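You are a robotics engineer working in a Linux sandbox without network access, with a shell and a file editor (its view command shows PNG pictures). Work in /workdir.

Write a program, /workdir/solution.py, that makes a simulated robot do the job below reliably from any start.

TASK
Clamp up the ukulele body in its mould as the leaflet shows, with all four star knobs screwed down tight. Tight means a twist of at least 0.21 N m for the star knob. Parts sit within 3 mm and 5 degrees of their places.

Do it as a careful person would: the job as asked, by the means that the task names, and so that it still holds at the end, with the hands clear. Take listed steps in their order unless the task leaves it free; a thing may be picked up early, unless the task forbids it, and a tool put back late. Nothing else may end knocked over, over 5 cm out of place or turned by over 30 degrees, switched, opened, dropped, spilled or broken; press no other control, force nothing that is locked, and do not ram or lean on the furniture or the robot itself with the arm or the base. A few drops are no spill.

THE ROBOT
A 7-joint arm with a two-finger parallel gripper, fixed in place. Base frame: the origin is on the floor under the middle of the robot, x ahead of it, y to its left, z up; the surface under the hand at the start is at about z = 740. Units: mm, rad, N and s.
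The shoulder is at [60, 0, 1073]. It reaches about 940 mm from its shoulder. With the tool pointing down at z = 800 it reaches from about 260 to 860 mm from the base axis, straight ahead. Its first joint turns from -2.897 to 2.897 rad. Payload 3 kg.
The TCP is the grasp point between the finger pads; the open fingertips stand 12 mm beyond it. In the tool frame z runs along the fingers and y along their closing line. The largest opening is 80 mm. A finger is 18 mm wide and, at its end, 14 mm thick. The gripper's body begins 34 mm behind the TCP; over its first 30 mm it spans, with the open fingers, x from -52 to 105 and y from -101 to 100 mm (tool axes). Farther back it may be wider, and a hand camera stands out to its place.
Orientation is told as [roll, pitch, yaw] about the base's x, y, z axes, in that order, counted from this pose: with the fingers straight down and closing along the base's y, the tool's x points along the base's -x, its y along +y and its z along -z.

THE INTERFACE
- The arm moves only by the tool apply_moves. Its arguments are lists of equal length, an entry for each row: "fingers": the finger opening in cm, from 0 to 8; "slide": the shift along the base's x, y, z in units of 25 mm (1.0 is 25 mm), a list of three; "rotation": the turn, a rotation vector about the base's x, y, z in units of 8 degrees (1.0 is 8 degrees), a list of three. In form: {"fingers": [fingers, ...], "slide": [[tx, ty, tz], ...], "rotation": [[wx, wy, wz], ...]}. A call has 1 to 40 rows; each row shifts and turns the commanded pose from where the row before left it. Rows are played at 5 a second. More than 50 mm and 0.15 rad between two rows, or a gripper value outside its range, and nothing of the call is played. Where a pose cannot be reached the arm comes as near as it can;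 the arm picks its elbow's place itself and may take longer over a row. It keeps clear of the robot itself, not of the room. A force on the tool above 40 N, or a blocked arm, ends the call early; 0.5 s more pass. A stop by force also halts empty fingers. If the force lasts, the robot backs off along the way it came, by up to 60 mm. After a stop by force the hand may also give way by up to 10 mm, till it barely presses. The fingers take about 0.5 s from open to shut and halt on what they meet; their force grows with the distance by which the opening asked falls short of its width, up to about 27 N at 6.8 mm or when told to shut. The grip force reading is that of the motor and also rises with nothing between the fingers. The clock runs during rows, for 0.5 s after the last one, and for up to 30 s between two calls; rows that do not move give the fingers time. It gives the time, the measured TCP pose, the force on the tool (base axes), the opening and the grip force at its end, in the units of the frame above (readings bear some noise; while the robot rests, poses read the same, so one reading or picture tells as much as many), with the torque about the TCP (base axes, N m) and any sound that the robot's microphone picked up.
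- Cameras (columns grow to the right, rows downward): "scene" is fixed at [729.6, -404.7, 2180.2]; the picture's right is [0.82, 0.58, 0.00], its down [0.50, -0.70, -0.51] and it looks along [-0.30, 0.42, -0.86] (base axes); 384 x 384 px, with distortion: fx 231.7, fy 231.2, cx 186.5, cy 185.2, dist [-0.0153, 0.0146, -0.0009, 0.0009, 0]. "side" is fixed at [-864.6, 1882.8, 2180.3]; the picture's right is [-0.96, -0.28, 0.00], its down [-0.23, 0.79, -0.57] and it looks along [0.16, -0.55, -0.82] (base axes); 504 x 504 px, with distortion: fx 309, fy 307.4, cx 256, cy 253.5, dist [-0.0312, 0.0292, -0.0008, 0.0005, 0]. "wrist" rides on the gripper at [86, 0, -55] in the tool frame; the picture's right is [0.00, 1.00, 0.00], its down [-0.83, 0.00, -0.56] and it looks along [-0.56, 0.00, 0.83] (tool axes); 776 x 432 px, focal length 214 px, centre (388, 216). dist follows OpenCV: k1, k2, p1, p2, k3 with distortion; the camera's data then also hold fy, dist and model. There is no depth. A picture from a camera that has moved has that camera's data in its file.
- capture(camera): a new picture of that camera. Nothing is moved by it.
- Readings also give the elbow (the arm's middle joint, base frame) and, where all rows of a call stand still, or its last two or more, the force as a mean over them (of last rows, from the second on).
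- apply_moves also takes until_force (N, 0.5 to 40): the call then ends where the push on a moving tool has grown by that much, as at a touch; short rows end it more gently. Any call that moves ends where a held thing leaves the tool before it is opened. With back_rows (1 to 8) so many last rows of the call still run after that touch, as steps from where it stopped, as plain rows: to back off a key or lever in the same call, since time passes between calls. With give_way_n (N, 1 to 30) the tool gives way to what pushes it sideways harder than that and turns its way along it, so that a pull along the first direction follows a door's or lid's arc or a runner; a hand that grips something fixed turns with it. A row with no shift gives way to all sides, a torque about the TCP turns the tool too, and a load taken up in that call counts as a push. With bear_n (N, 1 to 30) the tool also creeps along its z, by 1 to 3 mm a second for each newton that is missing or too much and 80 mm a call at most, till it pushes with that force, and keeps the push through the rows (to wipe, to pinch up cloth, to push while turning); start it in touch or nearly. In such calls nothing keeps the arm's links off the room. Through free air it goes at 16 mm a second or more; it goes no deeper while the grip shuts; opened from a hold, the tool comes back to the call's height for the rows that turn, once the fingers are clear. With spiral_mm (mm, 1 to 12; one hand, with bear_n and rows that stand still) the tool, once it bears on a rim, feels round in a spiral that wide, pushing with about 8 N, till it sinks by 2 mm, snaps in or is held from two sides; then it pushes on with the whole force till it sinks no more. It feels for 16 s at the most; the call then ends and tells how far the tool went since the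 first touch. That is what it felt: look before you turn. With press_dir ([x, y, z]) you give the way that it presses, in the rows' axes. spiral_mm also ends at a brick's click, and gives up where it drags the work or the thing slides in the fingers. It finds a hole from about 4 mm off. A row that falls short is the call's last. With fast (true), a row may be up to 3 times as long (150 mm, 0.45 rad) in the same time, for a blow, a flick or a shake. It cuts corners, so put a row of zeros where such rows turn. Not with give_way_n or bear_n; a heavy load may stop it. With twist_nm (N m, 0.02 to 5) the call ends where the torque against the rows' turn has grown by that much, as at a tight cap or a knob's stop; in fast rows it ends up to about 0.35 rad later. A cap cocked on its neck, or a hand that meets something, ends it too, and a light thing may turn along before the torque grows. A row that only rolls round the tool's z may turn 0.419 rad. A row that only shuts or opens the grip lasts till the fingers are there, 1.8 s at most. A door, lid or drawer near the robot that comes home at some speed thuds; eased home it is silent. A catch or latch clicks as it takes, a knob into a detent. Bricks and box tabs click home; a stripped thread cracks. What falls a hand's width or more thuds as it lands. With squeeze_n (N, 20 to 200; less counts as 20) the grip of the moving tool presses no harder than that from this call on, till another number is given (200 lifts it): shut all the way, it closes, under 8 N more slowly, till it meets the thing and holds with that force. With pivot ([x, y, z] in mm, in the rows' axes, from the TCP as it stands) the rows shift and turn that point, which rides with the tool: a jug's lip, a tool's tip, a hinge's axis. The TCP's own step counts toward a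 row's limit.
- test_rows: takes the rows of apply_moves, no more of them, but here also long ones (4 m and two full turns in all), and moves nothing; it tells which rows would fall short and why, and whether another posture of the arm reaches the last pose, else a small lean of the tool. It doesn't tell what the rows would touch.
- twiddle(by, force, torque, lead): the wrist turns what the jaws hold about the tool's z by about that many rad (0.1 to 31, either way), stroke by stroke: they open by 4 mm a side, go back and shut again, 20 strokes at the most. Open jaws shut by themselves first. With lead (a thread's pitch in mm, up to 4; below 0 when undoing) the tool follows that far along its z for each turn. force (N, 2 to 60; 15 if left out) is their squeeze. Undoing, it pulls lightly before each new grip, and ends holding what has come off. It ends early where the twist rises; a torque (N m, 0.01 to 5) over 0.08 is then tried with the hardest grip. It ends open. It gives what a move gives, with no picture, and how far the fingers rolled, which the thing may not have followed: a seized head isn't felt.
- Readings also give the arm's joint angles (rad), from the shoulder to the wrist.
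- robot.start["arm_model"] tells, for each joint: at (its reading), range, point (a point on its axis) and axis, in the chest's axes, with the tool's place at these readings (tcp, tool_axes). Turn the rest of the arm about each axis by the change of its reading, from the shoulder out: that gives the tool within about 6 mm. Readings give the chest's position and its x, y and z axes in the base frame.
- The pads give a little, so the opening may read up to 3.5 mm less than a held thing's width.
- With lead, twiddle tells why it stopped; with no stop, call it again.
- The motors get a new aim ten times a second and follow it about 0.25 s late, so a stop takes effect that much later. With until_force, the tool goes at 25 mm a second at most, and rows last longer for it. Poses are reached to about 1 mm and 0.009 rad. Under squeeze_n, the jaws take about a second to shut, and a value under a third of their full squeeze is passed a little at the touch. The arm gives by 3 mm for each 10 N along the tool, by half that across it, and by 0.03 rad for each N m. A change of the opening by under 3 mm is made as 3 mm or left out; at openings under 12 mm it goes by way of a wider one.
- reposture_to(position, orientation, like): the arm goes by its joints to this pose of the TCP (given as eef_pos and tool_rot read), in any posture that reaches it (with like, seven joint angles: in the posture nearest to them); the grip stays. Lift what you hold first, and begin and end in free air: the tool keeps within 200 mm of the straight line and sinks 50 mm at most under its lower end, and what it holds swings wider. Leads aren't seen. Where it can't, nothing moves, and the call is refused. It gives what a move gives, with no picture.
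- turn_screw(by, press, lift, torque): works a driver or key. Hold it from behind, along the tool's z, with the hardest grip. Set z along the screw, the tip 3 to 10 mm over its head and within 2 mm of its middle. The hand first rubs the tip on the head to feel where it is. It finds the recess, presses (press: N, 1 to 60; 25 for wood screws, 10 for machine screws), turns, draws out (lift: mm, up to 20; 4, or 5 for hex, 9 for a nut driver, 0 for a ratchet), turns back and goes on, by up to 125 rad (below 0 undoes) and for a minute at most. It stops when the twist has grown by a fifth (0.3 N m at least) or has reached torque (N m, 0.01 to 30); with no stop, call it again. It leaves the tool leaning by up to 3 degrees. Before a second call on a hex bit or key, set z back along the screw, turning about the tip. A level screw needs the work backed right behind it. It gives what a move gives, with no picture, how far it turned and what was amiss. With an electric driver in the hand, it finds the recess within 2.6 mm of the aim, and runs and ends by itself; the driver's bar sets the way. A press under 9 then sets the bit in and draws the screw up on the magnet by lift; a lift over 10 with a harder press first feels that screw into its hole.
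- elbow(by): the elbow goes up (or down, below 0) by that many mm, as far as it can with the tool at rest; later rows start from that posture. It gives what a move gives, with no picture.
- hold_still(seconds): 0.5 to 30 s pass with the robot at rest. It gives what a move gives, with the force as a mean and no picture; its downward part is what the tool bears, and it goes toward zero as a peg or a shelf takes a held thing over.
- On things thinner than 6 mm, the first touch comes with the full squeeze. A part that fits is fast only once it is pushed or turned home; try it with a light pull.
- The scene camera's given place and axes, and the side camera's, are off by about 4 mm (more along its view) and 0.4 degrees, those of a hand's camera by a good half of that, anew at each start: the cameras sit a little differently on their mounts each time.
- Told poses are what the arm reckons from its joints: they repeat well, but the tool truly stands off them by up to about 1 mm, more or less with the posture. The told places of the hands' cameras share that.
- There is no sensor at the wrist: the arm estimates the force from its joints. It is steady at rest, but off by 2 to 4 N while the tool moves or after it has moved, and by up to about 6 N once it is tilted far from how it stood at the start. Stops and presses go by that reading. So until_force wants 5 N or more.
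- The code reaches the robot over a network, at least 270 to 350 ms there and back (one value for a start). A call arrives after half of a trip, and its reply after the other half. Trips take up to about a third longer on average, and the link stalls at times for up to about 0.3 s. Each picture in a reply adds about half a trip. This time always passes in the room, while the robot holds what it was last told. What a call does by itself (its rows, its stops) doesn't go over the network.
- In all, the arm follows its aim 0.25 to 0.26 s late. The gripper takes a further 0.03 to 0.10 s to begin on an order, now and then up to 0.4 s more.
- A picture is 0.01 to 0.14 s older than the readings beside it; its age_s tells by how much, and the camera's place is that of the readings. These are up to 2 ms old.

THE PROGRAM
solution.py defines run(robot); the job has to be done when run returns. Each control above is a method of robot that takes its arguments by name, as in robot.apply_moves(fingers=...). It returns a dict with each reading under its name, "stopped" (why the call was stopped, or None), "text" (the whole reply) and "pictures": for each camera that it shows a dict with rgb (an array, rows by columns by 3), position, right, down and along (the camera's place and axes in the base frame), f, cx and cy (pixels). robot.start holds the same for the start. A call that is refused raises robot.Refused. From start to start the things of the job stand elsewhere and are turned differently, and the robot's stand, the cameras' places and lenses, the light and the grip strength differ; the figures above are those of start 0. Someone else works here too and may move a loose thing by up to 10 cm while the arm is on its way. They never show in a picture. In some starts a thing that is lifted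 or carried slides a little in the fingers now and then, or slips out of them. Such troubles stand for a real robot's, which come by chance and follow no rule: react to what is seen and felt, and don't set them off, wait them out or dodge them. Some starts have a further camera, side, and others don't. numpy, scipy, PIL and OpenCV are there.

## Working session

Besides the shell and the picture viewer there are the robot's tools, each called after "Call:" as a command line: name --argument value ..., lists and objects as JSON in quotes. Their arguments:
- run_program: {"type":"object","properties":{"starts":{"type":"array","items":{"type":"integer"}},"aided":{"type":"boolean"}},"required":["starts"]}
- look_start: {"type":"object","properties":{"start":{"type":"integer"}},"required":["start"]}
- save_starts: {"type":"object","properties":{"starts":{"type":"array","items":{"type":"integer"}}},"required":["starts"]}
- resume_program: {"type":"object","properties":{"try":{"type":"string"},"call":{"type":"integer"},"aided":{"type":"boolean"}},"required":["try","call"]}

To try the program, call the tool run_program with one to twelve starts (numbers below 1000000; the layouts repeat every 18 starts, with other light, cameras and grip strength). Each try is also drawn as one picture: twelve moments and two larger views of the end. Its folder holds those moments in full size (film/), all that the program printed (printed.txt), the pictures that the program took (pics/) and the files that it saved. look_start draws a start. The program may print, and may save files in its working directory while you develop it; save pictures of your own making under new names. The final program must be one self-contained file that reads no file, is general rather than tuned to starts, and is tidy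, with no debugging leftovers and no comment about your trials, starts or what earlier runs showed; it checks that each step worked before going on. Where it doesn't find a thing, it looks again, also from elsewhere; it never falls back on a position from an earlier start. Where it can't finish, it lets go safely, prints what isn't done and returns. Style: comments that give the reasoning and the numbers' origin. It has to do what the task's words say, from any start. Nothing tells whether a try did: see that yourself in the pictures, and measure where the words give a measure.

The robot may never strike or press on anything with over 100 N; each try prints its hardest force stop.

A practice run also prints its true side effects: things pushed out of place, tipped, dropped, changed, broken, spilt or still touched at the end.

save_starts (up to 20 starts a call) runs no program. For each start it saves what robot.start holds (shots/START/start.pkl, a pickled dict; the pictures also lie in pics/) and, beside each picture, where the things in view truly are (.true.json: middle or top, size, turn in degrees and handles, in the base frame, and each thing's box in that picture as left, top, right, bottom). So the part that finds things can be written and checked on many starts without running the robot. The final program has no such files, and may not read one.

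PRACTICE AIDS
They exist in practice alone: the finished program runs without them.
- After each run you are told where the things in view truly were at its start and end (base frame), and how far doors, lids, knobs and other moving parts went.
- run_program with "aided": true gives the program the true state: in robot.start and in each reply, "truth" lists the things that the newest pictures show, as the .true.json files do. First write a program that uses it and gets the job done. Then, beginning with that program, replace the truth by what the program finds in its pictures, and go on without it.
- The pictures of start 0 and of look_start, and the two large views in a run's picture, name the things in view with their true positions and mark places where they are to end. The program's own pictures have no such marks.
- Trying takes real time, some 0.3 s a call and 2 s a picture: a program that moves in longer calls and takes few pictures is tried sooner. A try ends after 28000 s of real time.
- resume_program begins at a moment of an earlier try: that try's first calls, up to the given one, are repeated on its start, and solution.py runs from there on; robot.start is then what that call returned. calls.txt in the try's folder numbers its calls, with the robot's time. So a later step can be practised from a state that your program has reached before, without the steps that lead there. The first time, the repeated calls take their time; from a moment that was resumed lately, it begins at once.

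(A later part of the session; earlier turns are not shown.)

```bash
cd /workdir; cat dev/e_arm.py dev/f_find.py dev/f_plan.py
```

```text
# ----------------------------------------------------------------------------
# The arm: what it reaches, what it would touch, and how it is moved
# ----------------------------------------------------------------------------
class Trouble(Exception):
    """A step didn't go as meant."""


class Missing(Trouble):
    """A part is nowhere to be seen, or can't be taken where it is; trying again won't help."""


class Chain:
    """The arm's joints, from robot.start["arm_model"]."""

    def __init__(self, start):
        model = start["arm_model"]
        chest = pose(start["chest position"], np.array(start["chest axes"]).T)
        self.rest, self.range = np.array(model["at"]), np.array(model["range"])
        self.point = carry(chest, model["point"])
        self.axis = unit(model["axis"]) @ chest[:3, :3].T
        self.tool = chest @ pose(model["tcp"], squared(np.array(model["tool_axes"]).T))
        self.cross = np.array([np.cross(np.eye(3), a) for a in self.axis])
        self.shoulder = self.point[0]

    def forward(self, q):
        """The tool's pose, and each joint's point and axis."""
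        turn = (q - self.rest)[:, None, None]
        steps = np.eye(3) + np.sin(turn) * self.cross + (1 - np.cos(turn)) * (self.cross @ self.cross)
        R, p = np.eye(3), np.zeros(3)
        points, axes = np.empty((7, 3)), np.empty((7, 3))
        for k in range(7):
            points[k], axes[k] = R @ self.point[k] + p, R @ self.axis[k]
            R = R @ steps[k]
            p = points[k] - R @ self.point[k]
        return pose(p, R) @ self.tool, points, axes

    def solve(self, T, q, lift=0.0):
        """Joint angles near q that reach T, or None. `lift` draws the elbow up on the way. A joint at
        its stop is left out, which near the base swings the elbow aside, as the robot does too.
        The last joint's stops are left to the caller."""
        low, high = np.r_[self.range[:6, 0] + 0.02, -np.inf], np.r_[self.range[:6, 1] - 0.02, np.inf]
        for _ in range(50):
            tool, points, axes = self.forward(q)
            error = gap(tool, T) * np.repeat([1, 200], 3)      # a rad counts as 200 mm
            if np.linalg.norm(error) < 0.5:
                return q
            J, free = np.vstack([np.cross(axes, tool[:3, 3] - points).T, 200 * axes.T]), np.ones(7)
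            for _ in range(2):
                inverse = (J * free).T @ np.linalg.inv((J * free) @ J.T + 50 * np.eye(6))
                step = inverse @ error - lift * free.min() * q[2] * (np.eye(7) - inverse @ J)[2]
                free = free * ~((q <= low) & (step < 0) | (q >= high) & (step > 0))
                if free.all():
                    break
            q = np.clip(q + step / max(1, np.abs(step).max() / 0.4), low, high)

    def roll_left(self, q):
        """How far the last joint is from its nearer stop."""
        return min(q[6] - self.range[6, 0], self.range[6, 1] - q[6])

    def posture(self, T):
        """The elbow-up posture for T, or None. Where the elbow has to swing aside it may go either
        way, so both must do; and the last joint keeps some play for an elbow that strays."""
        bearing = np.arctan2(T[1, 3], T[0, 3] - self.shoulder[0])
        for swing in (0.3, -0.3):
            q = np.array([bearing - swing, 0.4, swing, 1.8, 0, 0.94, 0])
            q[6] = rotvec(self.forward(q)[0][:3, :3].T @ T[:3, :3])[2]
            q = self.solve(T, q, lift=0.5)
            if q is None:
                return None
            q[6] = self.range[6].mean() + wrap(q[6] - self.range[6].mean())
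            if self.roll_left(q) < 0.25:
                return None
            if q[3] < self.range[3, 1] - 0.1:
                break
        return q

    def balls(self, q):
        """Wrist and forearm as balls (x, y, z, radius); the forearm bulges along the wrist's axis."""
        _, points, axes = self.forward(q)
        back = unit(points[3] - points[5])
        return np.array([np.r_[points[5] + along * back + aside * axes[5], radius] for along, aside, radius in
                         ((0, 0, 60), (0, 65, 55), (0, -65, 55), (80, 50, 55), (80, -50, 55), (170, 0, 75), (270, 0, 70))])


def hand_boxes(opening):
    """The hand as rounded boxes (x0, x1, y0, y1, z0, z1, radius) in the tool's frame."""
    half = opening / 2
    finger = [(9, 14, -6, 12), (10, 22, -17, -6), (10.5, 28, -34, -17)]      # half width, thickness, z0, z1
    return np.array([(-x, x, half, half + y, z0, z1, 0) for x, y, z0, z1 in finger]
                    + [(-x, x, -half - y, -half, z0, z1, 0) for x, y, z0, z1 in finger]
                    + [(-19, 19, -96, 96, -58, -39, 5), (-26, 26, -97, 97, -100, -62, 7),      # body
                       (-52, 0, -20, 20, -85, -45, 0), (21, 89, 0, 0, -63, -63, 17),           # its lug, the camera
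                       (-30, 30, -40, 40, -130, -130, 35), (0, 0, 0, 0, -215, -150, 52)])      # flange, last joint


class Space:
    """What stands around, for telling how near the robot comes to it."""
    ROOMY = 20.0      # larger clearances aren't told apart

    def __init__(self, mould, things):
        self.to_mould = inv(mould)
        self.cloud = np.vstack([np.zeros((0, 3))] + [carry(t.T, t.skin) for t in things]).astype(np.float32)

    def level(self, points):
        """The height of the workboard or the bench under each point."""
        x, y, _ = carry(self.to_mould, points).T
        return np.where((x > BOARD_X[0]) & (x < BOARD_X[1]) & (np.abs(y) < BOARD_Y), BOARD, BENCH)

    def ground(self, points):
        """The bench beyond the work isn't surveyed, so it is taken to be piled with things: low ones
        at the two ends, tall ones along the wall."""
        x, y, _ = carry(self.to_mould, points).T
        return self.level(points) + np.max([70 * (y < -550), 20 * (y > 610), 80 * (x > 440), 220 * (x > 540)], 0)

    def sunk(self, thing, T):
        """How deep a thing at T would stick in the bench, or the other things in its first prism."""
        points, prism = carry(T, thing.skin), thing.shape[0]
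        local = carry(inv(T), self.cloud)
        local = local[np.all((local > prism.low) & (local < prism.high), 1)]
        local = local[prism.covers(local[:, :2])]
        depth = np.minimum(local - prism.low, prism.high - local).min(1)
        # A point just over the workboard's edge may belong to a thing that leans on it.
        under = np.min([self.level(points + step) for step in 2.5 * np.vstack([np.eye(3)[:2], -np.eye(3)[:2]])], 0)
        return max(np.max(under - points[:, 2]), 2 * depth.max(initial=0))

    def over_ground(self, poses, boxes):
        """How far the boxes stay above the ground, for each of these poses."""
        corners = np.where(CORNERS[:, None], boxes[:, 0:6:2], boxes[:, 1:6:2]).reshape(-1, 3)
        points = (corners @ poses[:, :3, :3].transpose(0, 2, 1) + poses[:, None, :3, 3]).reshape(-1, 3)
        return np.min((points[:, 2] - self.ground(points)).reshape(len(poses), -1) - np.tile(boxes[:, 6], 8), 1)

    def boxes_clear(self, T, boxes):
        low, high, radius = boxes[:, 0:6:2], boxes[:, 1:6:2], boxes[:, 6]
        clear = self.over_ground(T[None], boxes)[0]
        if clear < 0:
            return clear
        local = (self.cloud - T[:3, 3].astype(np.float32)) @ T[:3, :3].astype(np.float32)
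        reach = radius[:, None] + self.ROOMY
        for axis, (a, b) in enumerate(zip((low - reach).min(0), (high + reach).max(0))):
            local = local[(local[:, axis] > a) & (local[:, axis] < b)]
        out = np.maximum(np.maximum(low - local[:, None], local[:, None] - high), 0)
        return min(clear, np.min(np.sqrt(np.einsum("ijk,ijk->ij", out, out)) - radius, initial=self.ROOMY))

    def balls_clear(self, balls):
        under = balls[:, 2] - balls[:, 3]
        high = self.cloud[self.cloud[:, 2] > under.min() - self.ROOMY]
        away = cdist(high, balls[:, :3]) - balls[:, 3]
        return min(np.min(under - self.ground(balls[:, :3])), np.min(away, initial=self.ROOMY))

    def hand_clear(self, tool, opening):
        return self.boxes_clear(tool, hand_boxes(opening))

    def thing_clear(self, thing, T):
        return self.boxes_clear(T, np.r_[np.c_[thing.low, thing.high].ravel(), 0][None])


def between(A, B, pace=35.0, spin=0.0):
    """Poses from A (left out) to B, a row apart. The turn about the vertical is made apart from
    the rest, so that a `spin` of a whole turn can send it the other way round."""
    turn = B[:3, :3] @ A[:3, :3].T
    yaw = np.arctan2(turn[1, 0] - turn[0, 1], turn[0, 0] + turn[1, 1])
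    lean, way = rotvec(rot(-Z * yaw) @ turn), B[:3, 3] - A[:3, 3]
    yaw -= spin * np.sign(yaw)
    rows = int(max(np.linalg.norm(way), 250 * (abs(yaw) + np.linalg.norm(lean))) / pace) + 1
    return [pose(A[:3, 3] + t * way, rot(Z * yaw * t) @ rot(lean * t) @ A[:3, :3])
            for t in np.arange(1, rows + 1) / rows]


class Arm:
    def __init__(self, robot):
        self.robot, self.chain = robot, Chain(robot.start)
        self.note(robot.start)
        self.aim, self.fingers = self.tool, 80.0      # what the robot was last told
        picture = robot.start["pictures"]["wrist"]
        self.mount = Mount(picture, self.tool)
        self.first_view = View(picture, self.tool, self.opening, self.mount)

    def note(self, reply):
        self.tool = pose(reply["eef_pos"], Rotation.from_euler("xyz", reply["tool_rot"]).as_matrix() @ DOWN)
        self.joints, self.force = np.array(reply["joint angles"]), np.array(reply["force"])
        self.opening, self.reply = reply["opening"], reply

    def rest(self):
        """Waits for the arm to settle: the wrist still turns a little after a move's reply."""
        self.note(self.robot.hold_still(seconds=0.5))

    def look(self):
        self.rest()
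        return View(self.robot.capture(camera="wrist")["pictures"]["wrist"], self.tool, self.opening, self.mount)

    def play(self, poses, **options):
        """Goes through the poses, a row each. Returns why the robot stopped short, if it did."""
        for first in range(0, len(poses), 40):
            rows = poses[first:first + 40]
            steps = np.array([gap(A, B) for A, B in zip([self.aim] + rows, rows)])
            self.note(self.robot.apply_moves(fingers=[self.fingers / 10] * len(rows), slide=(steps[:, :3] / 25).tolist(),
                                             rotation=(steps[:, 3:] / deg(8)).tolist(), **options))
            self.aim = rows[-1]
            if self.reply["stopped"]:
                self.aim = self.tool
                return self.reply["stopped"]

    def glide(self, poses):
        """Moves through free air."""
        stopped = self.play(poses + poses[-1:] * 2)
        off, turned = apart(self.aim, self.tool)
        # A landing has a lasting error of up to 1.5 mm and a chance one of 0.3 mm. Later steps
        # are counted from where the arm truly got, less some of the chance.
        self.aim = nudged(self.aim, gap(self.aim, self.tool) * (1 if off > 0.8 or turned > 0.006 else 0.6))
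        if stopped or off > 6 or turned > 0.05:
            raise Trouble(stopped or "the arm didn't get where it was sent")

    def line(self, goal, pace=20.0):
        self.glide(between(self.aim, goal, pace))

    def set_fingers(self, opening):
        self.fingers = opening
        self.play([self.aim])

    def clearances(self, poses, q, space, opening, load=None):
        """The clearance at each pose, ending with a negative one at the first that can't be reached."""
        for T in poses:
            q = self.chain.solve(T, q)
            if q is None or self.chain.roll_left(q) < 0.03:
                yield -100.0
                return
            yield min(space.hand_clear(T, opening), space.balls_clear(self.chain.balls(q)),
                      space.thing_clear(load, T @ load.held) if load else space.ROOMY)

    def route(self, goal, space, load=None):
        """Rows to the goal: straight up, across and straight down, as low as is clear by 12 mm."""
        start, opening = self.aim, max(self.opening, self.fingers)
        end = self.chain.posture(goal)
        if end is None:
            return None
        at_start, at_goal = (next(self.clearances([T], q, space, opening, load))
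                             for T, q in ((start, self.joints), (goal, end)))
        top = max(start[2, 3], goal[2, 3])
        for least, rise, inwards, spin in itertools.product((6, 0.5), (0, 25, 55, 90, 140, 210), (0, 130), (0, 2 * np.pi)):
            A, B = (raised(T, top + rise - T[2, 3]) for T in (start, goal))
            up, across, down = between(start, A), between(A, B, spin=spin), between(B, goal)
            if inwards:      # bow the way in towards the robot, around the leaflet
                bow = inwards * np.sin(np.pi * np.arange(1, len(across) + 1) / len(across))
                across = [shifted(T, -by * unit(T[:3, 3] * [1, 1, 0])) for T, by in zip(across, bow)]
                across = [T for a, b in zip([A] + across, across) for T in between(a, b)]
            needed = ([min(least, at_start - 1)] * len(up) + [12] * (len(across) - 1)
                      + [min(least, at_goal - 1)] * (len(down) + 1))
            rows = up + across + down
            if all(c >= n for c, n in zip(self.clearances(rows, self.joints, space, opening, load), needed)):
                return rows

    def travel(self, goal, space, load=None):
        rows = self.route(goal, space, load)
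        if rows is None:
            raise Trouble("no clear way for the arm")
        self.follow(rows)

    def follow(self, rows):
        """Goes a route, and brings back up an elbow that was swung aside near the base."""
        self.glide(rows)
        if abs(self.joints[2]) > 0.5 and self.joints[3] < 2.8:
            self.note(self.robot.elbow(by=300))
            self.aim = self.tool


# ----------------------------------------------------------------------------
# Finding things whose place isn't known
# ----------------------------------------------------------------------------
def find_leaflet(views, mould, others):
    """Tries places behind the workboard for the one where the card's front is paler (bluer) just
    within its border than just outside it. Returns the fitted pose, or None."""
    up = unit([139, 0, 262])
    flank = np.linspace(10, 200, 8)[:, None] * up
    border = np.vstack([np.linspace(-200, 200, 16)[:, None] * Y, flank + 210 * Y, flank - 210 * Y]) + 2.5 * Z
    inwards = np.repeat([up, -Y, Y], [16, 8, 8], 0)
    spots = np.array([(x, y, BENCH) for x in range(190, 440, 6) for y in range(-220, 260, 8)])
    masks = [view.clear_of(view.hand() + others) for view in views]
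    best, found = 0.25, None
    for yaw in deg(np.arange(-30, 31, 2)):
        total, count = 0, 0
        for view, mask in zip(views, masks):
            inner, outer = (view.project(carry(mould, spots[:, None] + (border + by * inwards) @ rot(Z * yaw).T))
                            for by in (5, -7))
            seen = lookup(mask, inner) * lookup(mask, outer)
            step = lookup(view.image[..., 2], inner) - lookup(view.image[..., 2], outer)
            total, count = total + np.sum(np.tanh(step / 60) * seen, 1), count + seen.sum(1)
        score = total / (count + 15)
        if score.max() > best:
            best, found = score.max(), mould @ flat(*spots[score.argmax()], yaw) @ LEAFLET_FRAME
    if found is not None:
        return fit(views, LEAFLET, found, [10, 10, 0.3, 0, 0, 0.05], others, spacing=8)[0]


def find_mould(view):
    """The mould's likeliest pose in one picture, and how well the picture bears it out."""
    spots = np.mgrid[-100:900:12, -800:800:12, 0:1].reshape(3, -1).T.astype(float)
    stances = [flat(0, 0, 0, yaw) for yaw in deg(np.arange(0, 360, 6))]
    guesses = sweep([Grain(view, [])], MOULD[:1], stances, spots, 12, 12)
    # The two ends look alike from afar, so each guess is tried the other way round too.
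    return max((fit([view], MOULD, T @ twin, [20, 20, 5, 0, 0, 0.1], reaches=(10, 8, 5, 3, 2), spacing=5)
                for T in guesses for twin in turns(2)), key=lambda found: found[1], default=(None, 0))


def all_ups(count=60):
    """Directions spread evenly over the sphere, some 26 degrees apart."""
    z, angle = np.linspace(-1, 1, count), 2.4 * np.arange(count)
    return np.c_[np.sqrt(1 - z * z) * np.cos(angle), np.sqrt(1 - z * z) * np.sin(angle), z]


class Finder:
    """Looks for parts in a set of views, among the things that are known."""

    def __init__(self, views, known, space):
        self.views, self.space = views, space
        self.others = [(thing.screen, thing.T) for thing in known]
        self.grains = [Grain(view, [(thing.shape, thing.T) for thing in known]) for view in views]

    def spots(self, centres, radius, cell):
        """Places on the bench, a cell apart, within a radius of the centres."""
        xy = np.array(centres)[:, :2]
        (x0, y0), (x1, y1) = xy.min(0) - radius, xy.max(0) + radius + 1
        spots = np.mgrid[x0:x1:cell, y0:y1:cell, 0:1].reshape(3, -1).T
        spots = spots[cdist(spots[:, :2], xy).min(1) <= radius]
        return spots + self.space.level(spots)[:, None] * Z

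    def places(self, part, centres, radius, most):
        """The likeliest places of a part, by a coarse sweep. Even a part that leans is met roughly."""
        cell = np.clip(part.radius / 8, 4, 6.5)
        spots = self.spots(centres, radius, cell)
        # Behind the leaflet its own pictures would be mistaken for parts.
        in_sight = sum(~hidden_by(self.others, spots + 15 * Z, view.eye) for view in self.views)
        spots, places = spots[2 * in_sight >= len(self.views)], []
        for T in sweep(self.grains, part.shape, part.stances(part.ups, 1.7 * cell / part.radius), spots, cell, 8 * most):
            if all(np.linalg.norm(part.centre(T) - place) > 20 for place in places):
                places.append(part.centre(T))
        return places[:most]

    def poses(self, part, place, leaning):
        """(rating, pose) of a part near a place: lying flat, or leaning any way and perhaps on top of something."""
        cell = np.clip(part.radius / 20, 2.5, 5) * (1.4 if leaning else 1)
        spots, step = self.spots([place], 5 * cell, cell), 1.7 * cell / part.radius
        if leaning:
            spots, stances = np.vstack([spots, spots + cell * Z]), part.stances(all_ups(), max(step, deg(15)))
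        else:
            stances = part.stances(part.ups, step)
        return [self.rate(part, T) for T in sweep(self.grains, part.shape, stances, spots, cell, 8 if leaning else 4)]

    def rate(self, part, T):
        """Fits a guess. What is sunk into the bench or stuck in another thing is an illusion."""
        T, share = fit(self.views, part.shape, T, [4, 4, 4, 0.15, 0.15, 0.15], self.others,
                       (5, 3, 2, 1.5) if part.radius < 45 else (8, 5, 3, 2, 1.5), max(1.5, part.radius / 25))
        return share - 0.05 * max(0, self.space.sunk(part, T) - 2), T


# ----------------------------------------------------------------------------
# Planning how a part gets to its seat
# ----------------------------------------------------------------------------
def backed(tool, by):
    return shifted(tool, -by * tool[:3, 2])


class Move:
    """Takes a part, seen as lying at `start`, with a grip and brings it to `end`."""

    def __init__(self, cost, grip, start, end):
        self.cost, self.grip, self.start, self.end = cost, grip, start, end


class Planner:
    """A part that lies badly is first set down on a free spot and taken anew: leaning the hand one way
    to take it and the other way to set it down turns it over by up to a right angle."""
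    HOVER = 50.0      # the hand closes in on a part from this far

    def __init__(self, chain, space, part, seat, spot):
        self.chain, self.space, self.part, self.seat = chain, space, part, seat
        self.staged = [shifted(T, spot) for T in part.stances(part.ups, deg(30))]
        self.onward = {}

    @staticmethod
    def slant_cost(tools):
        """Beyond 57 degrees, or 40 about its own x, the hand's body would be on the bench."""
        down, rolled = -tools[..., 2, 2], np.abs(tools[..., 2, 1])
        return np.where((down > 0.54) & (rolled < 0.65), 2 * (1 - down) + 2 * rolled, np.inf)

    def room_cost(self, tool, opening):
        """Grows as the hand nears things and the elbow straightens; infinite where it won't do."""
        clear = self.space.hand_clear(tool, opening)
        q = self.chain.posture(tool) if clear > 0.8 else None
        if q is None or self.chain.posture(backed(tool, self.HOVER)) is None:
            return np.inf
        clear = min([clear, self.space.balls_clear(self.chain.balls(q)) - 5]
                    + [self.space.hand_clear(backed(tool, by), opening) for by in (12, 28, self.HOVER)])
        return 3 / clear + 0.3 / max(q[3] - 0.3, 0.1) + 0.1 / self.chain.roll_left(q) if clear > 0.8 else np.inf

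    def easiest(self, poses, costs, grip, opening):
        """The cheapest of the first three poses of the part at which the hand can be with this grip."""
        found = []
        for k in np.argsort(costs):
            if np.isinf(costs[k]) or len(found) == 3:
                break
            cost = costs[k] + self.room_cost(poses[k] @ grip.T, opening)
            found += [(cost, poses[k])] if cost < np.inf else []
        return min(found, key=lambda f: f[0], default=(np.inf, None))

    def way(self, T, stops, enough=10):
        """The first move of a way from T to the seat with that many stops, or None."""
        ends = [(self.seat, 0.0)]
        if stops:
            if stops not in self.onward:
                self.onward[stops] = [(S, self.way(S, stops - 1, 2)) for S in self.staged]
            ends = [(S, move.cost) for S, move in self.onward[stops] if move]
            if not ends:
                return None
        twins = self.part.twins
        starts, later = T @ twins, np.repeat([cost for _, cost in ends], len(twins))
        ends = np.vstack([S @ twins for S, _ in ends])
        options = []
        for grip in self.part.holds if stops else self.part.grips:
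            taking, leaving = self.slant_cost(starts @ grip.T), self.slant_cost(ends @ grip.T) + later
            options.append((grip.cost + taking.min() + leaving.min(), grip, taking, leaving))
        found = []
        for least, grip, taking, leaving in sorted(options, key=lambda option: option[0]):
            if np.isinf(least) or len(found) == enough:
                break
            # The bench alone rules out most grips, and is quickly tested.
            leaving = np.where(self.space.over_ground(ends @ grip.T, hand_boxes(grip.after)) > 0.8, leaving, np.inf)
            cost, start = self.easiest(starts, taking, grip, grip.before) if leaving.min() < np.inf else (np.inf, None)
            more, end = self.easiest(ends, leaving, grip, grip.after) if start is not None else (np.inf, None)
            found += [Move(grip.cost + cost + more, grip, start, end)] if end is not None else []
        return min(found, key=lambda move: move.cost, default=None)
```

```bash
cd /workdir; cat dev/g_cell.py dev/h_job.py dev/x4.py
```

```text
# ----------------------------------------------------------------------------
# The workplace: where things are, and looking at them
# ----------------------------------------------------------------------------
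def missing_kinds(parts):
    """One part of each shape that has no known place, with the number of them."""
    missing = [part for part in parts if part.T is None]
    return [(part, sum(other.shape is part.shape for other in missing))
            for part in {id(part.shape): part for part in missing}.values()]


class Workplace:
    SURE = 0.72      # a true pose has over 0.8 of its edges borne out, a false one seldom over 0.7

    def __init__(self, robot):
        self.arm = Arm(robot)
        self.mould = Thing("mould", MOULD)
        # As a screen it is a little lower, so that it doesn't hide the foot of what stands on it.
        self.board = Thing("workboard", WORKBOARD + RESTS, screen=[box(*BOARD_X, -BOARD_Y, BOARD_Y, BENCH, BOARD - 2)])
        self.leaflet = Thing("leaflet", LEAFLET)
        self.parts = kit()
        self.load = None      # the part in the hand

    def things(self, without=()):
        return [t for t in [self.mould, self.board, self.leaflet] + self.parts
                if t.T is not None and t is not self.load and t not in without]

    def space(self, *without):
        return Space(self.mould.T, self.things(without))

    def screens(self, view, thing):
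        """The bodies that may hide a thing in a view."""
        bodies = [(t.screen, t.T) for t in self.things([thing])]
        if self.load not in (None, thing):
            bodies.append((self.load.shape, view.tool @ self.load.held))
        return bodies

    def travel(self, goal):
        self.arm.travel(goal, self.space(), self.load)

    def look_at(self, spot, distance, turn=0.0, pitch=0.3):
        """A picture of a spot, with the camera facing `turn` away from the arm's own direction or
        as near to that as the arm can; None if it can't. At a pitch of 0.6 the camera looks straight down."""
        outwards = np.arctan2(spot[1], spot[0] - self.arm.chain.shoulder[0])
        space = self.space()
        for further, less, aside in itertools.product((1, 1.4, 2), (0, 0.3, 0.6), (0, -0.5, 0.5, -1)):
            R = rot(Z * (outwards + turn + aside * np.copysign(1, turn))) @ rot(Y * (pitch - less)) @ DOWN
            camera = pose(R=R) @ self.arm.mount.T
            goal = pose(spot - camera[:3, 3] - further * distance * camera[:3, 2], R)
            # The hand stays above any part that may stand there unseen.
            roomy = goal[2, 3] > BOARD + 85 and space.hand_clear(goal, 80) > 12
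            rows = roomy and self.arm.route(goal, space, self.load)
            if rows:
                self.arm.follow(rows)
                return self.arm.look()

    def spot_mould(self):
        """Finds the mould roughly: in the first picture, else from high up on an arc over the bench."""
        arm, view = self.arm, self.arm.first_view
        for bearing in (0, 0.7, -0.7, 1.4, -1.4, None):
            T, share = find_mould(view)
            if share > self.SURE:
                return T
            if bearing is not None:
                arm.line(raised(arm.aim, max(0, 1130 - arm.aim[2, 3])))
                arm.line(flat(0, 0, 1130, bearing) @ pose((470, 0, 0), rot(Y * 0.25) @ DOWN), 35)
                view = arm.look()
        raise Trouble("the mould isn't to be seen")

    def survey(self):
        """Finds the mould and the leaflet, and calibrates the camera on the mould."""
        self.mould.T = self.board.T = self.spot_mould()
        # Till the leaflet is seen, it is taken to stand right behind the workboard.
        self.leaflet.T = self.mould.T @ flat(BOARD_X[1], 0, BENCH) @ LEAFLET_FRAME
        views = []
        for x, y, z, yaw, pitch in ((70, 0, 1010, 0, 0), (20, 0, 930, 0, 0.45), (0, 0, 930, 1.57, 0), (0, 0, 930, 2.8, 0),
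                                    (0, 0, 930, -1.4, 0), (0, 0, 930, 0, -0.15)):
            goal = self.mould.T @ pose((x, y, z), rot(Z * yaw) @ rot(Y * pitch) @ DOWN)
            if self.arm.chain.posture(goal) is not None:
                self.travel(goal)
                views.append(self.arm.look())
        self.mould.T = self.board.T = M = calibrate(views, MOULD, self.mould.T)
        say('mould', M[:3, 3], np.degrees(yaw_of(M)), borne_out(views, MOULD, M))  #DBG
        if borne_out(views, MOULD, M) < self.SURE:
            raise Trouble("the mould doesn't look as it should")
        # Parts with a rest are expected on it; each is looked at before it is taken.
        for part in self.parts:
            part.T = None if part.home is None else M @ part.home
        found = find_leaflet([views[0], views[-1]], M, [(BAR, M @ place) for place in BAR_HOMES])
        self.leaflet.T = self.leaflet.T if found is None else found

    def take_stock(self):
        """Finds the loose parts. They are laid out in the leaflet's order, the blocks and the spreader
        near the braces and the knobs near the washers, so that is where the search begins."""
        knobs = [part for part in self.parts if part.shape is KNOB]
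        others = [part for part in self.parts if part.home is None and part not in knobs]
        for parts, centres in ((others, [(220, -210), (220, -350)]), (knobs, [(-80, 410), (140, 420)])):
            self.search(parts, [carry(self.mould.T, (x, y, BOARD)) for x, y in centres], 150)
        self.hunt([part for part in self.parts if part.T is None])

    def hunt(self, parts, near=None):
        """Looks for parts around a spot, then ever farther from it over all the bench that is in reach."""
        spots = carry(self.mould.T, [(x, y, BOARD) for x in (-60, 100, 260) for y in range(-480, 481, 160)])
        if near is not None:
            spots = [near, near] + sorted(spots, key=lambda spot: np.linalg.norm(spot - near))
        for k, spot in enumerate(spots):
            if all(part.T is not None for part in parts):
                return
            self.search(parts, [spot], 125, twist=0.6 * (k % 2))
        missing = [part.name for part in parts if part.T is None]
        if missing:
            raise Missing(f"can't find the {missing[0]}")

    def finder(self, centres, distance, looks):
        self.arm.fingers = 80
        views = [self.look_at(centre, distance, turn, pitch) for centre in centres for turn, pitch in looks]
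        return Finder([view for view in views if view], self.things(), self.space())

    def search(self, parts, centres, radius, twist=0.0):
        """Gives a place to those of the parts that are seen within a radius of the centres."""
        looks = ((twist, 0.3), (twist + 0.9, 0.2), (twist - 0.9, 0.2)) if len(centres) == 1 else ((0.5, 0.3), (-0.5, 0.1))
        far = self.finder(centres, 210, looks)
        if not far.views:
            return
        self.assign(parts, [(*guess, part) for part, count in missing_kinds(parts)
                            for place in far.places(part, centres, radius, count + 2)
                            for guess in far.poses(part, place, False)], 0.8)
        # What is left unexplained is looked at from close by.
        tried = []
        while missing_kinds(parts) and len(tried) < len(parts) + 1:
            far = Finder(far.views, self.things(), self.space())
            places = [place for part, _ in missing_kinds(parts) for place in far.places(part, centres, radius, len(tried) + 1)
                      if all(np.linalg.norm(place - other) > 20 for other in tried)]
            if not places:
                return
            tried.append(places[0])
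            say('closer look', carry(inv(self.mould.T), places[0]))  #DBG
            near = self.finder(places[:1], 150, ((twist + 0.7, 0.45), (twist - 0.7, 0.15)))
            for leaning in (False, True) if near.views else ():
                if self.assign(parts, [(*guess, part) for part, _ in missing_kinds(parts)
                                       for guess in near.poses(part, places[0], leaning)], self.SURE if leaning else 0.82):
                    break

    def assign(self, parts, guesses, least):
        """Takes the guesses (rating, pose, a part of that kind) best first. Tells if any was taken."""
        say('guesses', [(g[2].name[:4], round(float(g[0]), 2)) for g in sorted(guesses, key=lambda guess: -guess[0])[:8]])  #DBG
        taken = False
        for rating, T, kind in sorted(guesses, key=lambda guess: -guess[0]):
            part = next((part for part in parts if part.shape is kind.shape and part.T is None), None)
            if part and rating > least and self.vacant(part, T):
                part.T, taken = self.settled(part, T), True
                say('found', part.name, rating, self.tell(part))  #DBG
        return taken

    def vacant(self, part, T):
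        centres = [other.centre() for other in self.parts if other.T is not None and other.radius < 60]
        return self.space(part).sunk(part, T) < 5 and all(np.linalg.norm(part.centre(T) - c) > 12 for c in centres)

    def settled(self, part, T):
        """Pictures tell height and slant least well: a part that nearly lies flat does so exactly."""
        ups = np.array([twin[:3, :3] @ up for twin in part.twins for up in part.ups]) @ T[:3, :3].T
        up = ups[ups[:, 2].argmax()]
        level = nudged(T, np.r_[0, 0, 0, np.cross(up, Z)])
        points = carry(level, part.skin)
        above = np.min(points[:, 2] - self.space().level(points))
        return raised(level, -above) if up[2] > np.cos(deg(4.5)) and abs(above) < 3 else T

    def free_spot(self, part):
        """A place on the workboard with room all round, easy to reach: where the sides stood, if it is clear."""
        spots = carry(self.mould.T, [(x, y, BOARD) for x in range(-80, 81, 20) for y in range(-350, -219, 20)])
        cloud = self.space(part).cloud
        room = cdist(spots[:, :2], cloud[cloud[:, 2] > BOARD + 2, :2]).min(1)
        reach = np.linalg.norm((spots - self.arm.chain.shoulder)[:, :2], axis=1)
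        return spots[np.argmax(np.minimum(room, 120) - 0.2 * np.abs(reach - 500))]

    def tell(self, part):  #DBG
        T = inv(self.mould.T) @ part.T  #DBG
        return f"at {part.centre(T).round(1)} up {T[2, :3].round(2)} x {T[:3, 0].round(2)}"  #DBG


# ----------------------------------------------------------------------------
# The job
# ----------------------------------------------------------------------------
class Job(Workplace):
    def refit(self, part, view, spread=(3, 3, 1, 0.02, 0.02, 0.05)):
        T, share = fit([view], part.shape, part.T, spread, self.screens(view, part), spacing=max(1.2, part.radius / 40),
                       reaches=(7, 5, 3, 2, 1.5))
        say('  refit', part.name, gap(part.T, T) * DEG, share)  #DBG
        part.T = T
        return share

    def plan(self, part):
        planner = Planner(self.arm.chain, self.space(part), part, self.mould.T @ part.seat, self.free_spot(part))
        for stops in range(4):
            move = planner.way(part.T, stops)
            if move:
                say('plan', part.name, 'stops', stops, 'cost', move.cost, 'grip', move.grip.T[:3, 3], move.grip.T[:3, 1], 'tilt', np.degrees(np.arccos(-np.array([(move.start @ move.grip.T)[2, 2], (move.end @ move.grip.T)[2, 2]]).clip(-1, 1))))  #DBG
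                return move, stops == 0
        raise Missing(f"can't get a grip on the {part.name}")

    def take(self, part, move):
        arm, grip = self.arm, move.grip
        part.T, arm.fingers = move.start, grip.before
        self.travel(backed(part.T @ grip.T, Planner.HOVER))
        if self.refit(part, arm.look()) < 0.62:
            near, part.T = part.centre(), None
            self.hunt([part], near)
            return False
        if apart(move.start, part.T)[0] > 5:
            return False
        goal = part.T @ grip.T
        arm.line(backed(goal, 14))
        stop = arm.play(between(arm.aim, goal, 4), until_force=7)
        arm.set_fingers(0)
        say('  gripped', stop, arm.opening, arm.force, gap(goal, arm.tool) * DEG)  #DBG
        if stop or not -3.5 < arm.opening - grip.width < 3:
            arm.set_fingers(grip.before)
            arm.line(backed(arm.aim, 40))
            return False
        part.held, self.load = inv(grip.T), part
        arm.line(raised(arm.aim, 30), 10)
        return True

    def see_load(self, view):
        """Measures how the part sits in the fingers. It can only slide along the pads and pivot on them."""
        part, tool = self.load, view.tool
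        others = self.screens(view, part)

        # A knob may also spin between the pads till it lies on its lobes.
        spins, axes = [0], tool[:3, :3]
        if part.shape is KNOB:
            spins, up = (0, 15, 30, 45), (tool @ part.held)[:3, 2]
            axes = squared(np.c_[np.cross(axes[:, 1], up), axes[:, 1], up])

        def rated(T):
            return fit([view], part.shape, T, (2, 0.4, 2, 0.03, 0.06, 0.03 if len(spins) == 1 else 0.3), others,
                       (6, 4, 2.5, 1.5), 1.5, axes)

        T, share = rated(tool @ part.held)
        if share < 0.85:
            stances = [pose(R=tool[:3, :3] @ rot(Y * deg(angle))) @ part.held @ flat(0, 0, 0, deg(spin))
                       for angle in np.arange(-30, 30.1, min(120 / part.radius, 5)) for spin in spins]
            spots = carry(tool, [(x, 0, z) for x in range(-8, 9, 2) for z in range(-6, 13, 2)])
            guesses = sweep([Grain(view, [])], part.shape, stances, spots, 2, 3)
            T, share = max([(T, share + 0.03)] + [rated(guess) for guess in guesses], key=lambda found: found[1])
        say('  held', carry(inv(tool) @ T @ inv(part.held), 0 * Z), gap(part.held, inv(tool) @ T)[3:] * 57.3, share, self.arm.opening)  #DBG
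        part.held = inv(tool) @ T

    def see_mould(self, view):
        T, share = fit([view], MOULD, self.mould.T, (1.5, 1.5, 1, 0.003, 0.003, 0.005), self.screens(view, self.mould),
                       reaches=(3, 2, 1.5), spacing=3)
        say('  mould', gap(self.mould.T, T) * DEG, share)  #DBG
        return T

    def let_go(self, grip):
        arm, part = self.arm, self.load
        part.T, self.load = arm.tool @ part.held, None
        arm.set_fingers(grip.after)
        arm.line(backed(arm.aim, 45))

    def set_down(self, part, move):
        arm = self.arm
        self.travel(raised(move.end, 25) @ inv(part.held))
        self.see_load(arm.look())
        goal = raised(move.end, 0.3) @ inv(part.held)
        arm.line(raised(goal, 6))
        stop = arm.play(between(arm.aim, goal, 2.5), until_force=7)
        say('  set down', stop, arm.force, gap(goal, arm.tool) * DEG)  #DBG
        self.let_go(move.grip)
        part.T = self.settled(part, part.T)

    def heights(self, part, seat):
        """How far the lowest and the highest corner of the held part are above their places."""
        corners = np.where(CORNERS, part.low, part.high)
        above = (carry(self.arm.tool @ part.held, corners) - carry(seat, corners))[:, 2]
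        return above.min(), above.max()

    def feel_down(self, goal, top, bottom, sway):
        """Lowers the load while stroking to and fro in ever new directions, so that it passes over its
        hole or slot. Rows under 1 mm aren't played, and each is doubled for the arm to follow."""
        count = 16 if sway else 2
        rows = [shifted(goal, Z * z + sway * (k < count - 1) * rot(Z * k * deg(155)) @ X)
                for k, z in enumerate(np.linspace(top, bottom, count))]
        return self.arm.play([T for T in rows for _ in range(2)], until_force=8)

    def enter(self, part, seat):
        """Gets the part past the tops of its pins or the edge of its slot, which have no lead-in. A long
        part that catches at one end pivots in the fingers without any force to be felt: a picture tells."""
        arm = self.arm
        for sway in (0, 1.0, 1.0, 1.5, 1.5, 2.0):
            goal = seat @ inv(part.held)
            arm.line(raised(goal, part.depth + 3), 8)
            stop = self.feel_down(goal, part.depth + 0.5, part.depth - 4, sway)
            self.see_load(arm.look())
            low, high = self.heights(part, seat)
            say('  enter', sway, stop and stop[:18], arm.force, 'heights', low - part.depth, high - part.depth, self.off(seat))  #DBG
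            if high < part.depth - 1.8:
                return
            arm.line(raised(arm.aim, max(part.depth + 2 - low, 3)), 8)
        raise Trouble(f"the {part.name} doesn't go in")

    def off(self, seat):  #DBG
        return (np.kron(np.eye(2), self.mould.T[:3, :3].T) @ gap(seat, self.arm.tool @ self.load.held)) * DEG  #DBG

    def slide(self, goal):
        return self.arm.play(between(self.arm.aim, goal, 3), until_force=8)

    def seat(self, part, move):
        arm = self.arm
        nominal = inv(self.mould.T) @ move.end
        sides = self.parts[:2]
        aside = -24 * Y if part.shape is SPREADER else -3 * X if part is sides[1] else 0 * Y
        self.travel(raised(self.mould.T @ shifted(nominal, aside), part.over) @ inv(part.held))
        view = arm.look()
        self.see_load(view)
        M = self.see_mould(view)
        seat = M @ shifted(nominal, -1.5 * X if part is sides[0] else 0.5 * X if part is sides[1] else 0 * X)
        if part.shape is SPREADER or part is sides[1]:
            height = 36 if part.shape is SPREADER else 41
            arm.line(raised(M @ shifted(nominal, aside), height) @ inv(part.held), 8)
            say('  slide', self.slide(raised(seat, height) @ inv(part.held)), arm.force)
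        if part.shape is KNOB:
            goal = seat @ inv(part.held)
            arm.line(raised(goal, part.depth + 3), 8)
            stop = self.feel_down(goal, part.depth + 0.5, part.depth - 4, 0)
            self.see_load(arm.look())
            say('  knob on', stop, arm.force, self.off(seat), part.depth)
            for k in range(4):
                r = arm.robot.twiddle(by=25, force=20, torque=0.3, lead=1.0)
                arm.note(r); arm.aim = arm.tool; arm.fingers = arm.opening
                say(r['text'].replace('\n', ' | ')[:900], self.off(seat), r['stopped'])
                if r['stopped']: break
        else:
            self.enter(part, seat)
            stop = self.slide(raised(seat, 2.5 if part.shape is WASHER else 0.5) @ inv(part.held))
            say('  down', stop and stop[:18], arm.force, self.off(seat))
            if part is sides[0]:
                stop = self.slide(M @ shifted(nominal, 0.7 * X + 0.5 * Z) @ inv(part.held))
            self.see_load(arm.look())
            say('  seated', stop and stop[:18], arm.force, self.off(seat), self.heights(part, seat))
        self.let_go(move.grip)
        part.T = M @ nominal
        self.refit(part, arm.look(), (2, 2, 3, 0.05, 0.05, 0.03))
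        say('==', part.name, gap(nominal, inv(M) @ part.T) * DEG)
        part.done = True

    def install(self, part):
        for _ in range(10):
            try:
                if part.T is None:
                    self.hunt([part], self.lost_at)
                move, last = self.plan(part)
                if self.take(part, move):
                    (self.seat if last else self.set_down)(part, move)
            except Missing:
                raise
            except Trouble as trouble:
                say('TROUBLE', trouble, self.arm.opening, carry(inv(self.mould.T), self.arm.tool[:3, 3]), self.arm.reply['text'][-200:].replace('\n', ' | '))
                if self.load and self.arm.opening > 1:
                    raise
                if self.load:
                    self.lost_at = part.centre(self.arm.tool @ part.held) * [1, 1, 0] + BOARD * Z
                    self.load = part.T = None
            if part.done:
                return
        raise Missing(f"the {part.name} won't go in")


import pickle, time, traceback
LOG=[]; OUT=open('log.txt','w'); DEG=np.array([1,1,1,57.3,57.3,57.3]); CALLS=[0]; T0=time.time()
np.set_printoptions(precision=2,suppress=True,linewidth=200)
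def say(*a):
    print(f'[{len(LOG)} c{CALLS[0]} {time.time()-T0:.0f}s]',*[round(float(x),2) if isinstance(x,(float,np.floating)) else x for x in a],file=OUT,flush=True)
class Counted:
    def __init__(s,r): s._r=r; s.start=r.start; s.Refused=r.Refused
    def __getattr__(s,n):
        f=getattr(s._r,n)
        def g(**k): CALLS[0]+=1; return f(**k)
        return g
def logged(w):
    arm=w.arm
    def look():
        arm.rest(); r=arm.robot.capture(camera='wrist'); v=View(r['pictures']['wrist'],arm.tool,arm.opening,arm.mount)
        LOG.append(dict(pic=r['pictures']['wrist'],tool=arm.tool,opening=arm.opening,truth=r.get('truth'),q=arm.joints,parts=[(p.T,p.held if p is w.load else None) for p in w.parts],leaflet=w.leaflet.T)); return v
    arm.look=look
def run(robot):
    cv2.setNumThreads(1)
    w=Job(Counted(robot)); logged(w)
    try:
        w.survey(); w.take_stock()
        for p in w.parts: w.install(p)
    except Exception: say(traceback.format_exc()); print(traceback.format_exc()[-300:])
    finally:
        pickle.dump(dict(log=LOG,M=w.mould.T,mount=w.arm.mount.T),open('close.pkl','wb'))
```

```bash
cd /workdir; cat dev/lib.py dev/v1.py dev/t19.py dev/t17.py; ls runs runs/018*
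```

```text
import glob,os,pickle,sys,json
_g=globals(); say=print; import numpy as np; DEG=np.array([1,1,1,57.3,57.3,57.3])
for _f in sorted(glob.glob('/workdir/dev/[a-w]_*.py')):
    exec(compile(open(_f).read(),_f,'exec'),_g)
np.set_printoptions(precision=2,suppress=True,linewidth=170)
def tool_of(r): return pose(r['eef_pos'],Rotation.from_euler('xyz',r['tool_rot']).as_matrix()@DOWN)
def load(path):
    L=pickle.load(open(path,'rb')); mount=Mount(L[0]['pic'],tool_of(L[0]['r']))
    V=[View(l['pic'],tool_of(l['r']),l['r']['opening'],mount) for l in L]
    for v,l in zip(V,L): v.truth=l.get('truth')
    return V
def grid(ims,n):
    ims=list(ims)
    while len(ims)%n: ims.append(ims[0]*0)
    return np.vstack([np.hstack(ims[k:k+n]) for k in range(0,len(ims),n)])
def show(v,C,w,h,s,bodies=(),gamma=.7,others=(),past_hand=True,spacing=2.0,pts=None,text=None):
    c=v.project(np.array(C,float))
    M=np.array([[1/s,0,c[0]-w/2/s],[0,1/s,c[1]-h/2/s]])
    im=cv2.warpAffine(np.ascontiguousarray(v.rgb[:,:,::-1]),M,(w,h),flags=cv2.INTER_CUBIC|cv2.WARP_INVERSE_MAP)
    im=(255*(im/255.)**gamma).astype(np.uint8)
    def dot(p,col):
        q=(p-c)*s+[w/2,h/2]
        if np.all(np.abs(q)<1e4): cv2.circle(im,tuple(int(x) for x in np.round(q*16)),16,col,-1,cv2.LINE_AA,4)
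    for k,(b,T) in enumerate(bodies):
        e=Edges(v,b,T,list(others)+[x for j,x in enumerate(bodies) if j!=k],spacing,past_hand)
        for p in e.pixels: dot(p,(0,255,0))
    if pts is not None:
        for p in v.project(pts): dot(p,(255,0,255))
    if text: cv2.putText(im,str(text),(3,14),0,.5,(0,255,255),1,cv2.LINE_AA)
    return im
def survey(i):
    f,M,T=pickle.load(open('/workdir/dev/surveys.pkl','rb'))[i]; V=load('/workdir/'+f); V[0].mount.T=T
    return V,M
def close(path):
    D=pickle.load(open(path,'rb')); m=Mount(D['log'][0]['pic'],np.eye(4)); m.T=D['mount']
    V=[View(l['pic'],l['tool'],l['opening'],m) for l in D['log']]
    for v,l in zip(V,D['log']): v.__dict__.update({k:x for k,x in l.items() if k not in('pic','tool','opening')})
    return V,D['M']
# usage: v1.py run idx[,idx..] [scale] [parts]  -> v/a.png ; whole pictures with the believed parts drawn
exec(open('/workdir/dev/lib.py').read())
V,M=close(f'/workdir/runs/{sys.argv[1]}/close.pkl'); K=kit(); s=float(sys.argv[3]) if len(sys.argv)>3 else 1
which=list(map(int,sys.argv[4].split(','))) if len(sys.argv)>4 else []
ims=[]
for i in map(int,sys.argv[2].split(',')):
    v=V[i-1]; B=[(K[k].shape,T if H is None else v.tool@H) for k,(T,H) in enumerate(v.parts) if k in which and T is not None]
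    c=v.eye+100*v.rays(np.array([388,200.]))
    w,h=(776,400) if s<=1 else (776,480)
    ims.append(show(v,c,w,h,s,B,text=i,gamma=.8,spacing=3))
cv2.imwrite('/workdir/v/a.png',grid(ims,2) if len(ims)>1 else ims[0])
exec(open('/workdir/dev/lib.py').read())
import time
cv2.setNumThreads(1)
class W(Job):
    def __init__(s,i):
        D=pickle.load(open(f'/workdir/v/stock{i}.pkl','rb')); M=D['M']; s.mould=Thing('m',MOULD,M); s.board=Thing('b',WORKBOARD+RESTS,M); s.leaflet=Thing('l',LEAFLET,D['leaflet']); s.parts=kit(); s.load=None
        s.arm=type('A',(),{})(); s.arm.chain=Chain(pickle.load(open(f'/workdir/shots/{i}/start.pkl','rb')))
        for p,T in zip(s.parts,D['parts']): p.T=T
if __name__=='__main__':
  out=[]; say=lambda *a: out.append(a)
  for i in map(int,sys.argv[1:]):
    w=W(i); s=''
    for p in w.parts:
        if p.T is not None:
            t=time.time()
            try:
                m,last=w.plan(p); a=out[-1]
                if not last or m.cost>4.5: s+=f" {p.name[:6]}:{a[3]} c{m.cost:.1f} t{a[-1].round().astype(int)} {time.time()-t:.0f}s;"
            except Missing: s+=f" {p.name[:6]}:NONE {time.time()-t:.0f}s;"
        p.T=w.mould.T@p.seat
    print(i,s,flush=True)
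exec(open('/workdir/dev/lib.py').read())
import time
cv2.setNumThreads(1)
ALL=pickle.load(open('dev/alltruth.pkl','rb')); LL=pickle.load(open('dev/leaflets.pkl','rb'))
class W(Workplace):
    def __init__(s,i):
        s.V,M=survey(i); s.mould=Thing('m',MOULD,M); s.board=Thing('b',WORKBOARD+RESTS,M); s.leaflet=Thing('l',LEAFLET,LL[i]); s.parts=kit(); s.load=None; s.arm=type('A',(),{})()
        for p in s.parts: p.T=None if p.home is None else M@p.home
        s.q=[s.V[k] for k in (7,8,9)]+[None]+[s.V[k] for k in (12,13,14)]+[None]
    def look_at(s,*a): return s.q.pop(0) if s.q else None
    def hunt(s,*a): pass
say=lambda *a:None
for i in map(int,sys.argv[1:]):
    w=W(i); t=time.time(); w.take_stock(); s=''
    for p in w.parts:
        if p.home is None:
            if p.T is None: s+=f' {p.name[:4]}:MISSING'; continue
            d=min([(np.linalg.norm(p.centre()-t_['centre']),t_['tilt']) for t_ in ALL[i] if t_['name']==p.name]+[(99,0)])
            s+=f" {p.name[:4]}:"+(f"{d[0]:.0f},t{np.degrees(np.arccos(np.clip(p.T[2,2],-1,1))):.0f}/{d[1]}" if d[0]<15 else f"?t{np.degrees(np.arccos(np.clip(p.T[2,2],-1,1))):.0f}")
    print(i,s,f'{time.time()-t:.0f}s',flush=True)
    pickle.dump(dict(M=w.mould.T,leaflet=w.leaflet.T,parts=[p.T for p in w.parts]),open(f'v/stock{i}.pkl','wb'))
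runs:
002_start0
003_start0
004_start0
005_start0
006_start0
008_start0
009_start13
009_start4
009_start7
010_start0
010_start1
010_start10
010_start11
010_start12
010_start14
010_start2
010_start3
010_start5
010_start6
010_start8
010_start9
011_start15
011_start16
011_start17
012_start1
012_start12
012_start8
013_start12
014_start12
014_start5
015_start12
016_start12
017_start12
017_start6
018_start15
018_start6

runs/018_start15:
calls.txt
close.pkl
film
film.png
log.txt
pics
printed.txt
solution.py

runs/018_start6:
calls.txt
close.pkl
film
film.png
log.txt
pics
printed.txt
solution.py
```

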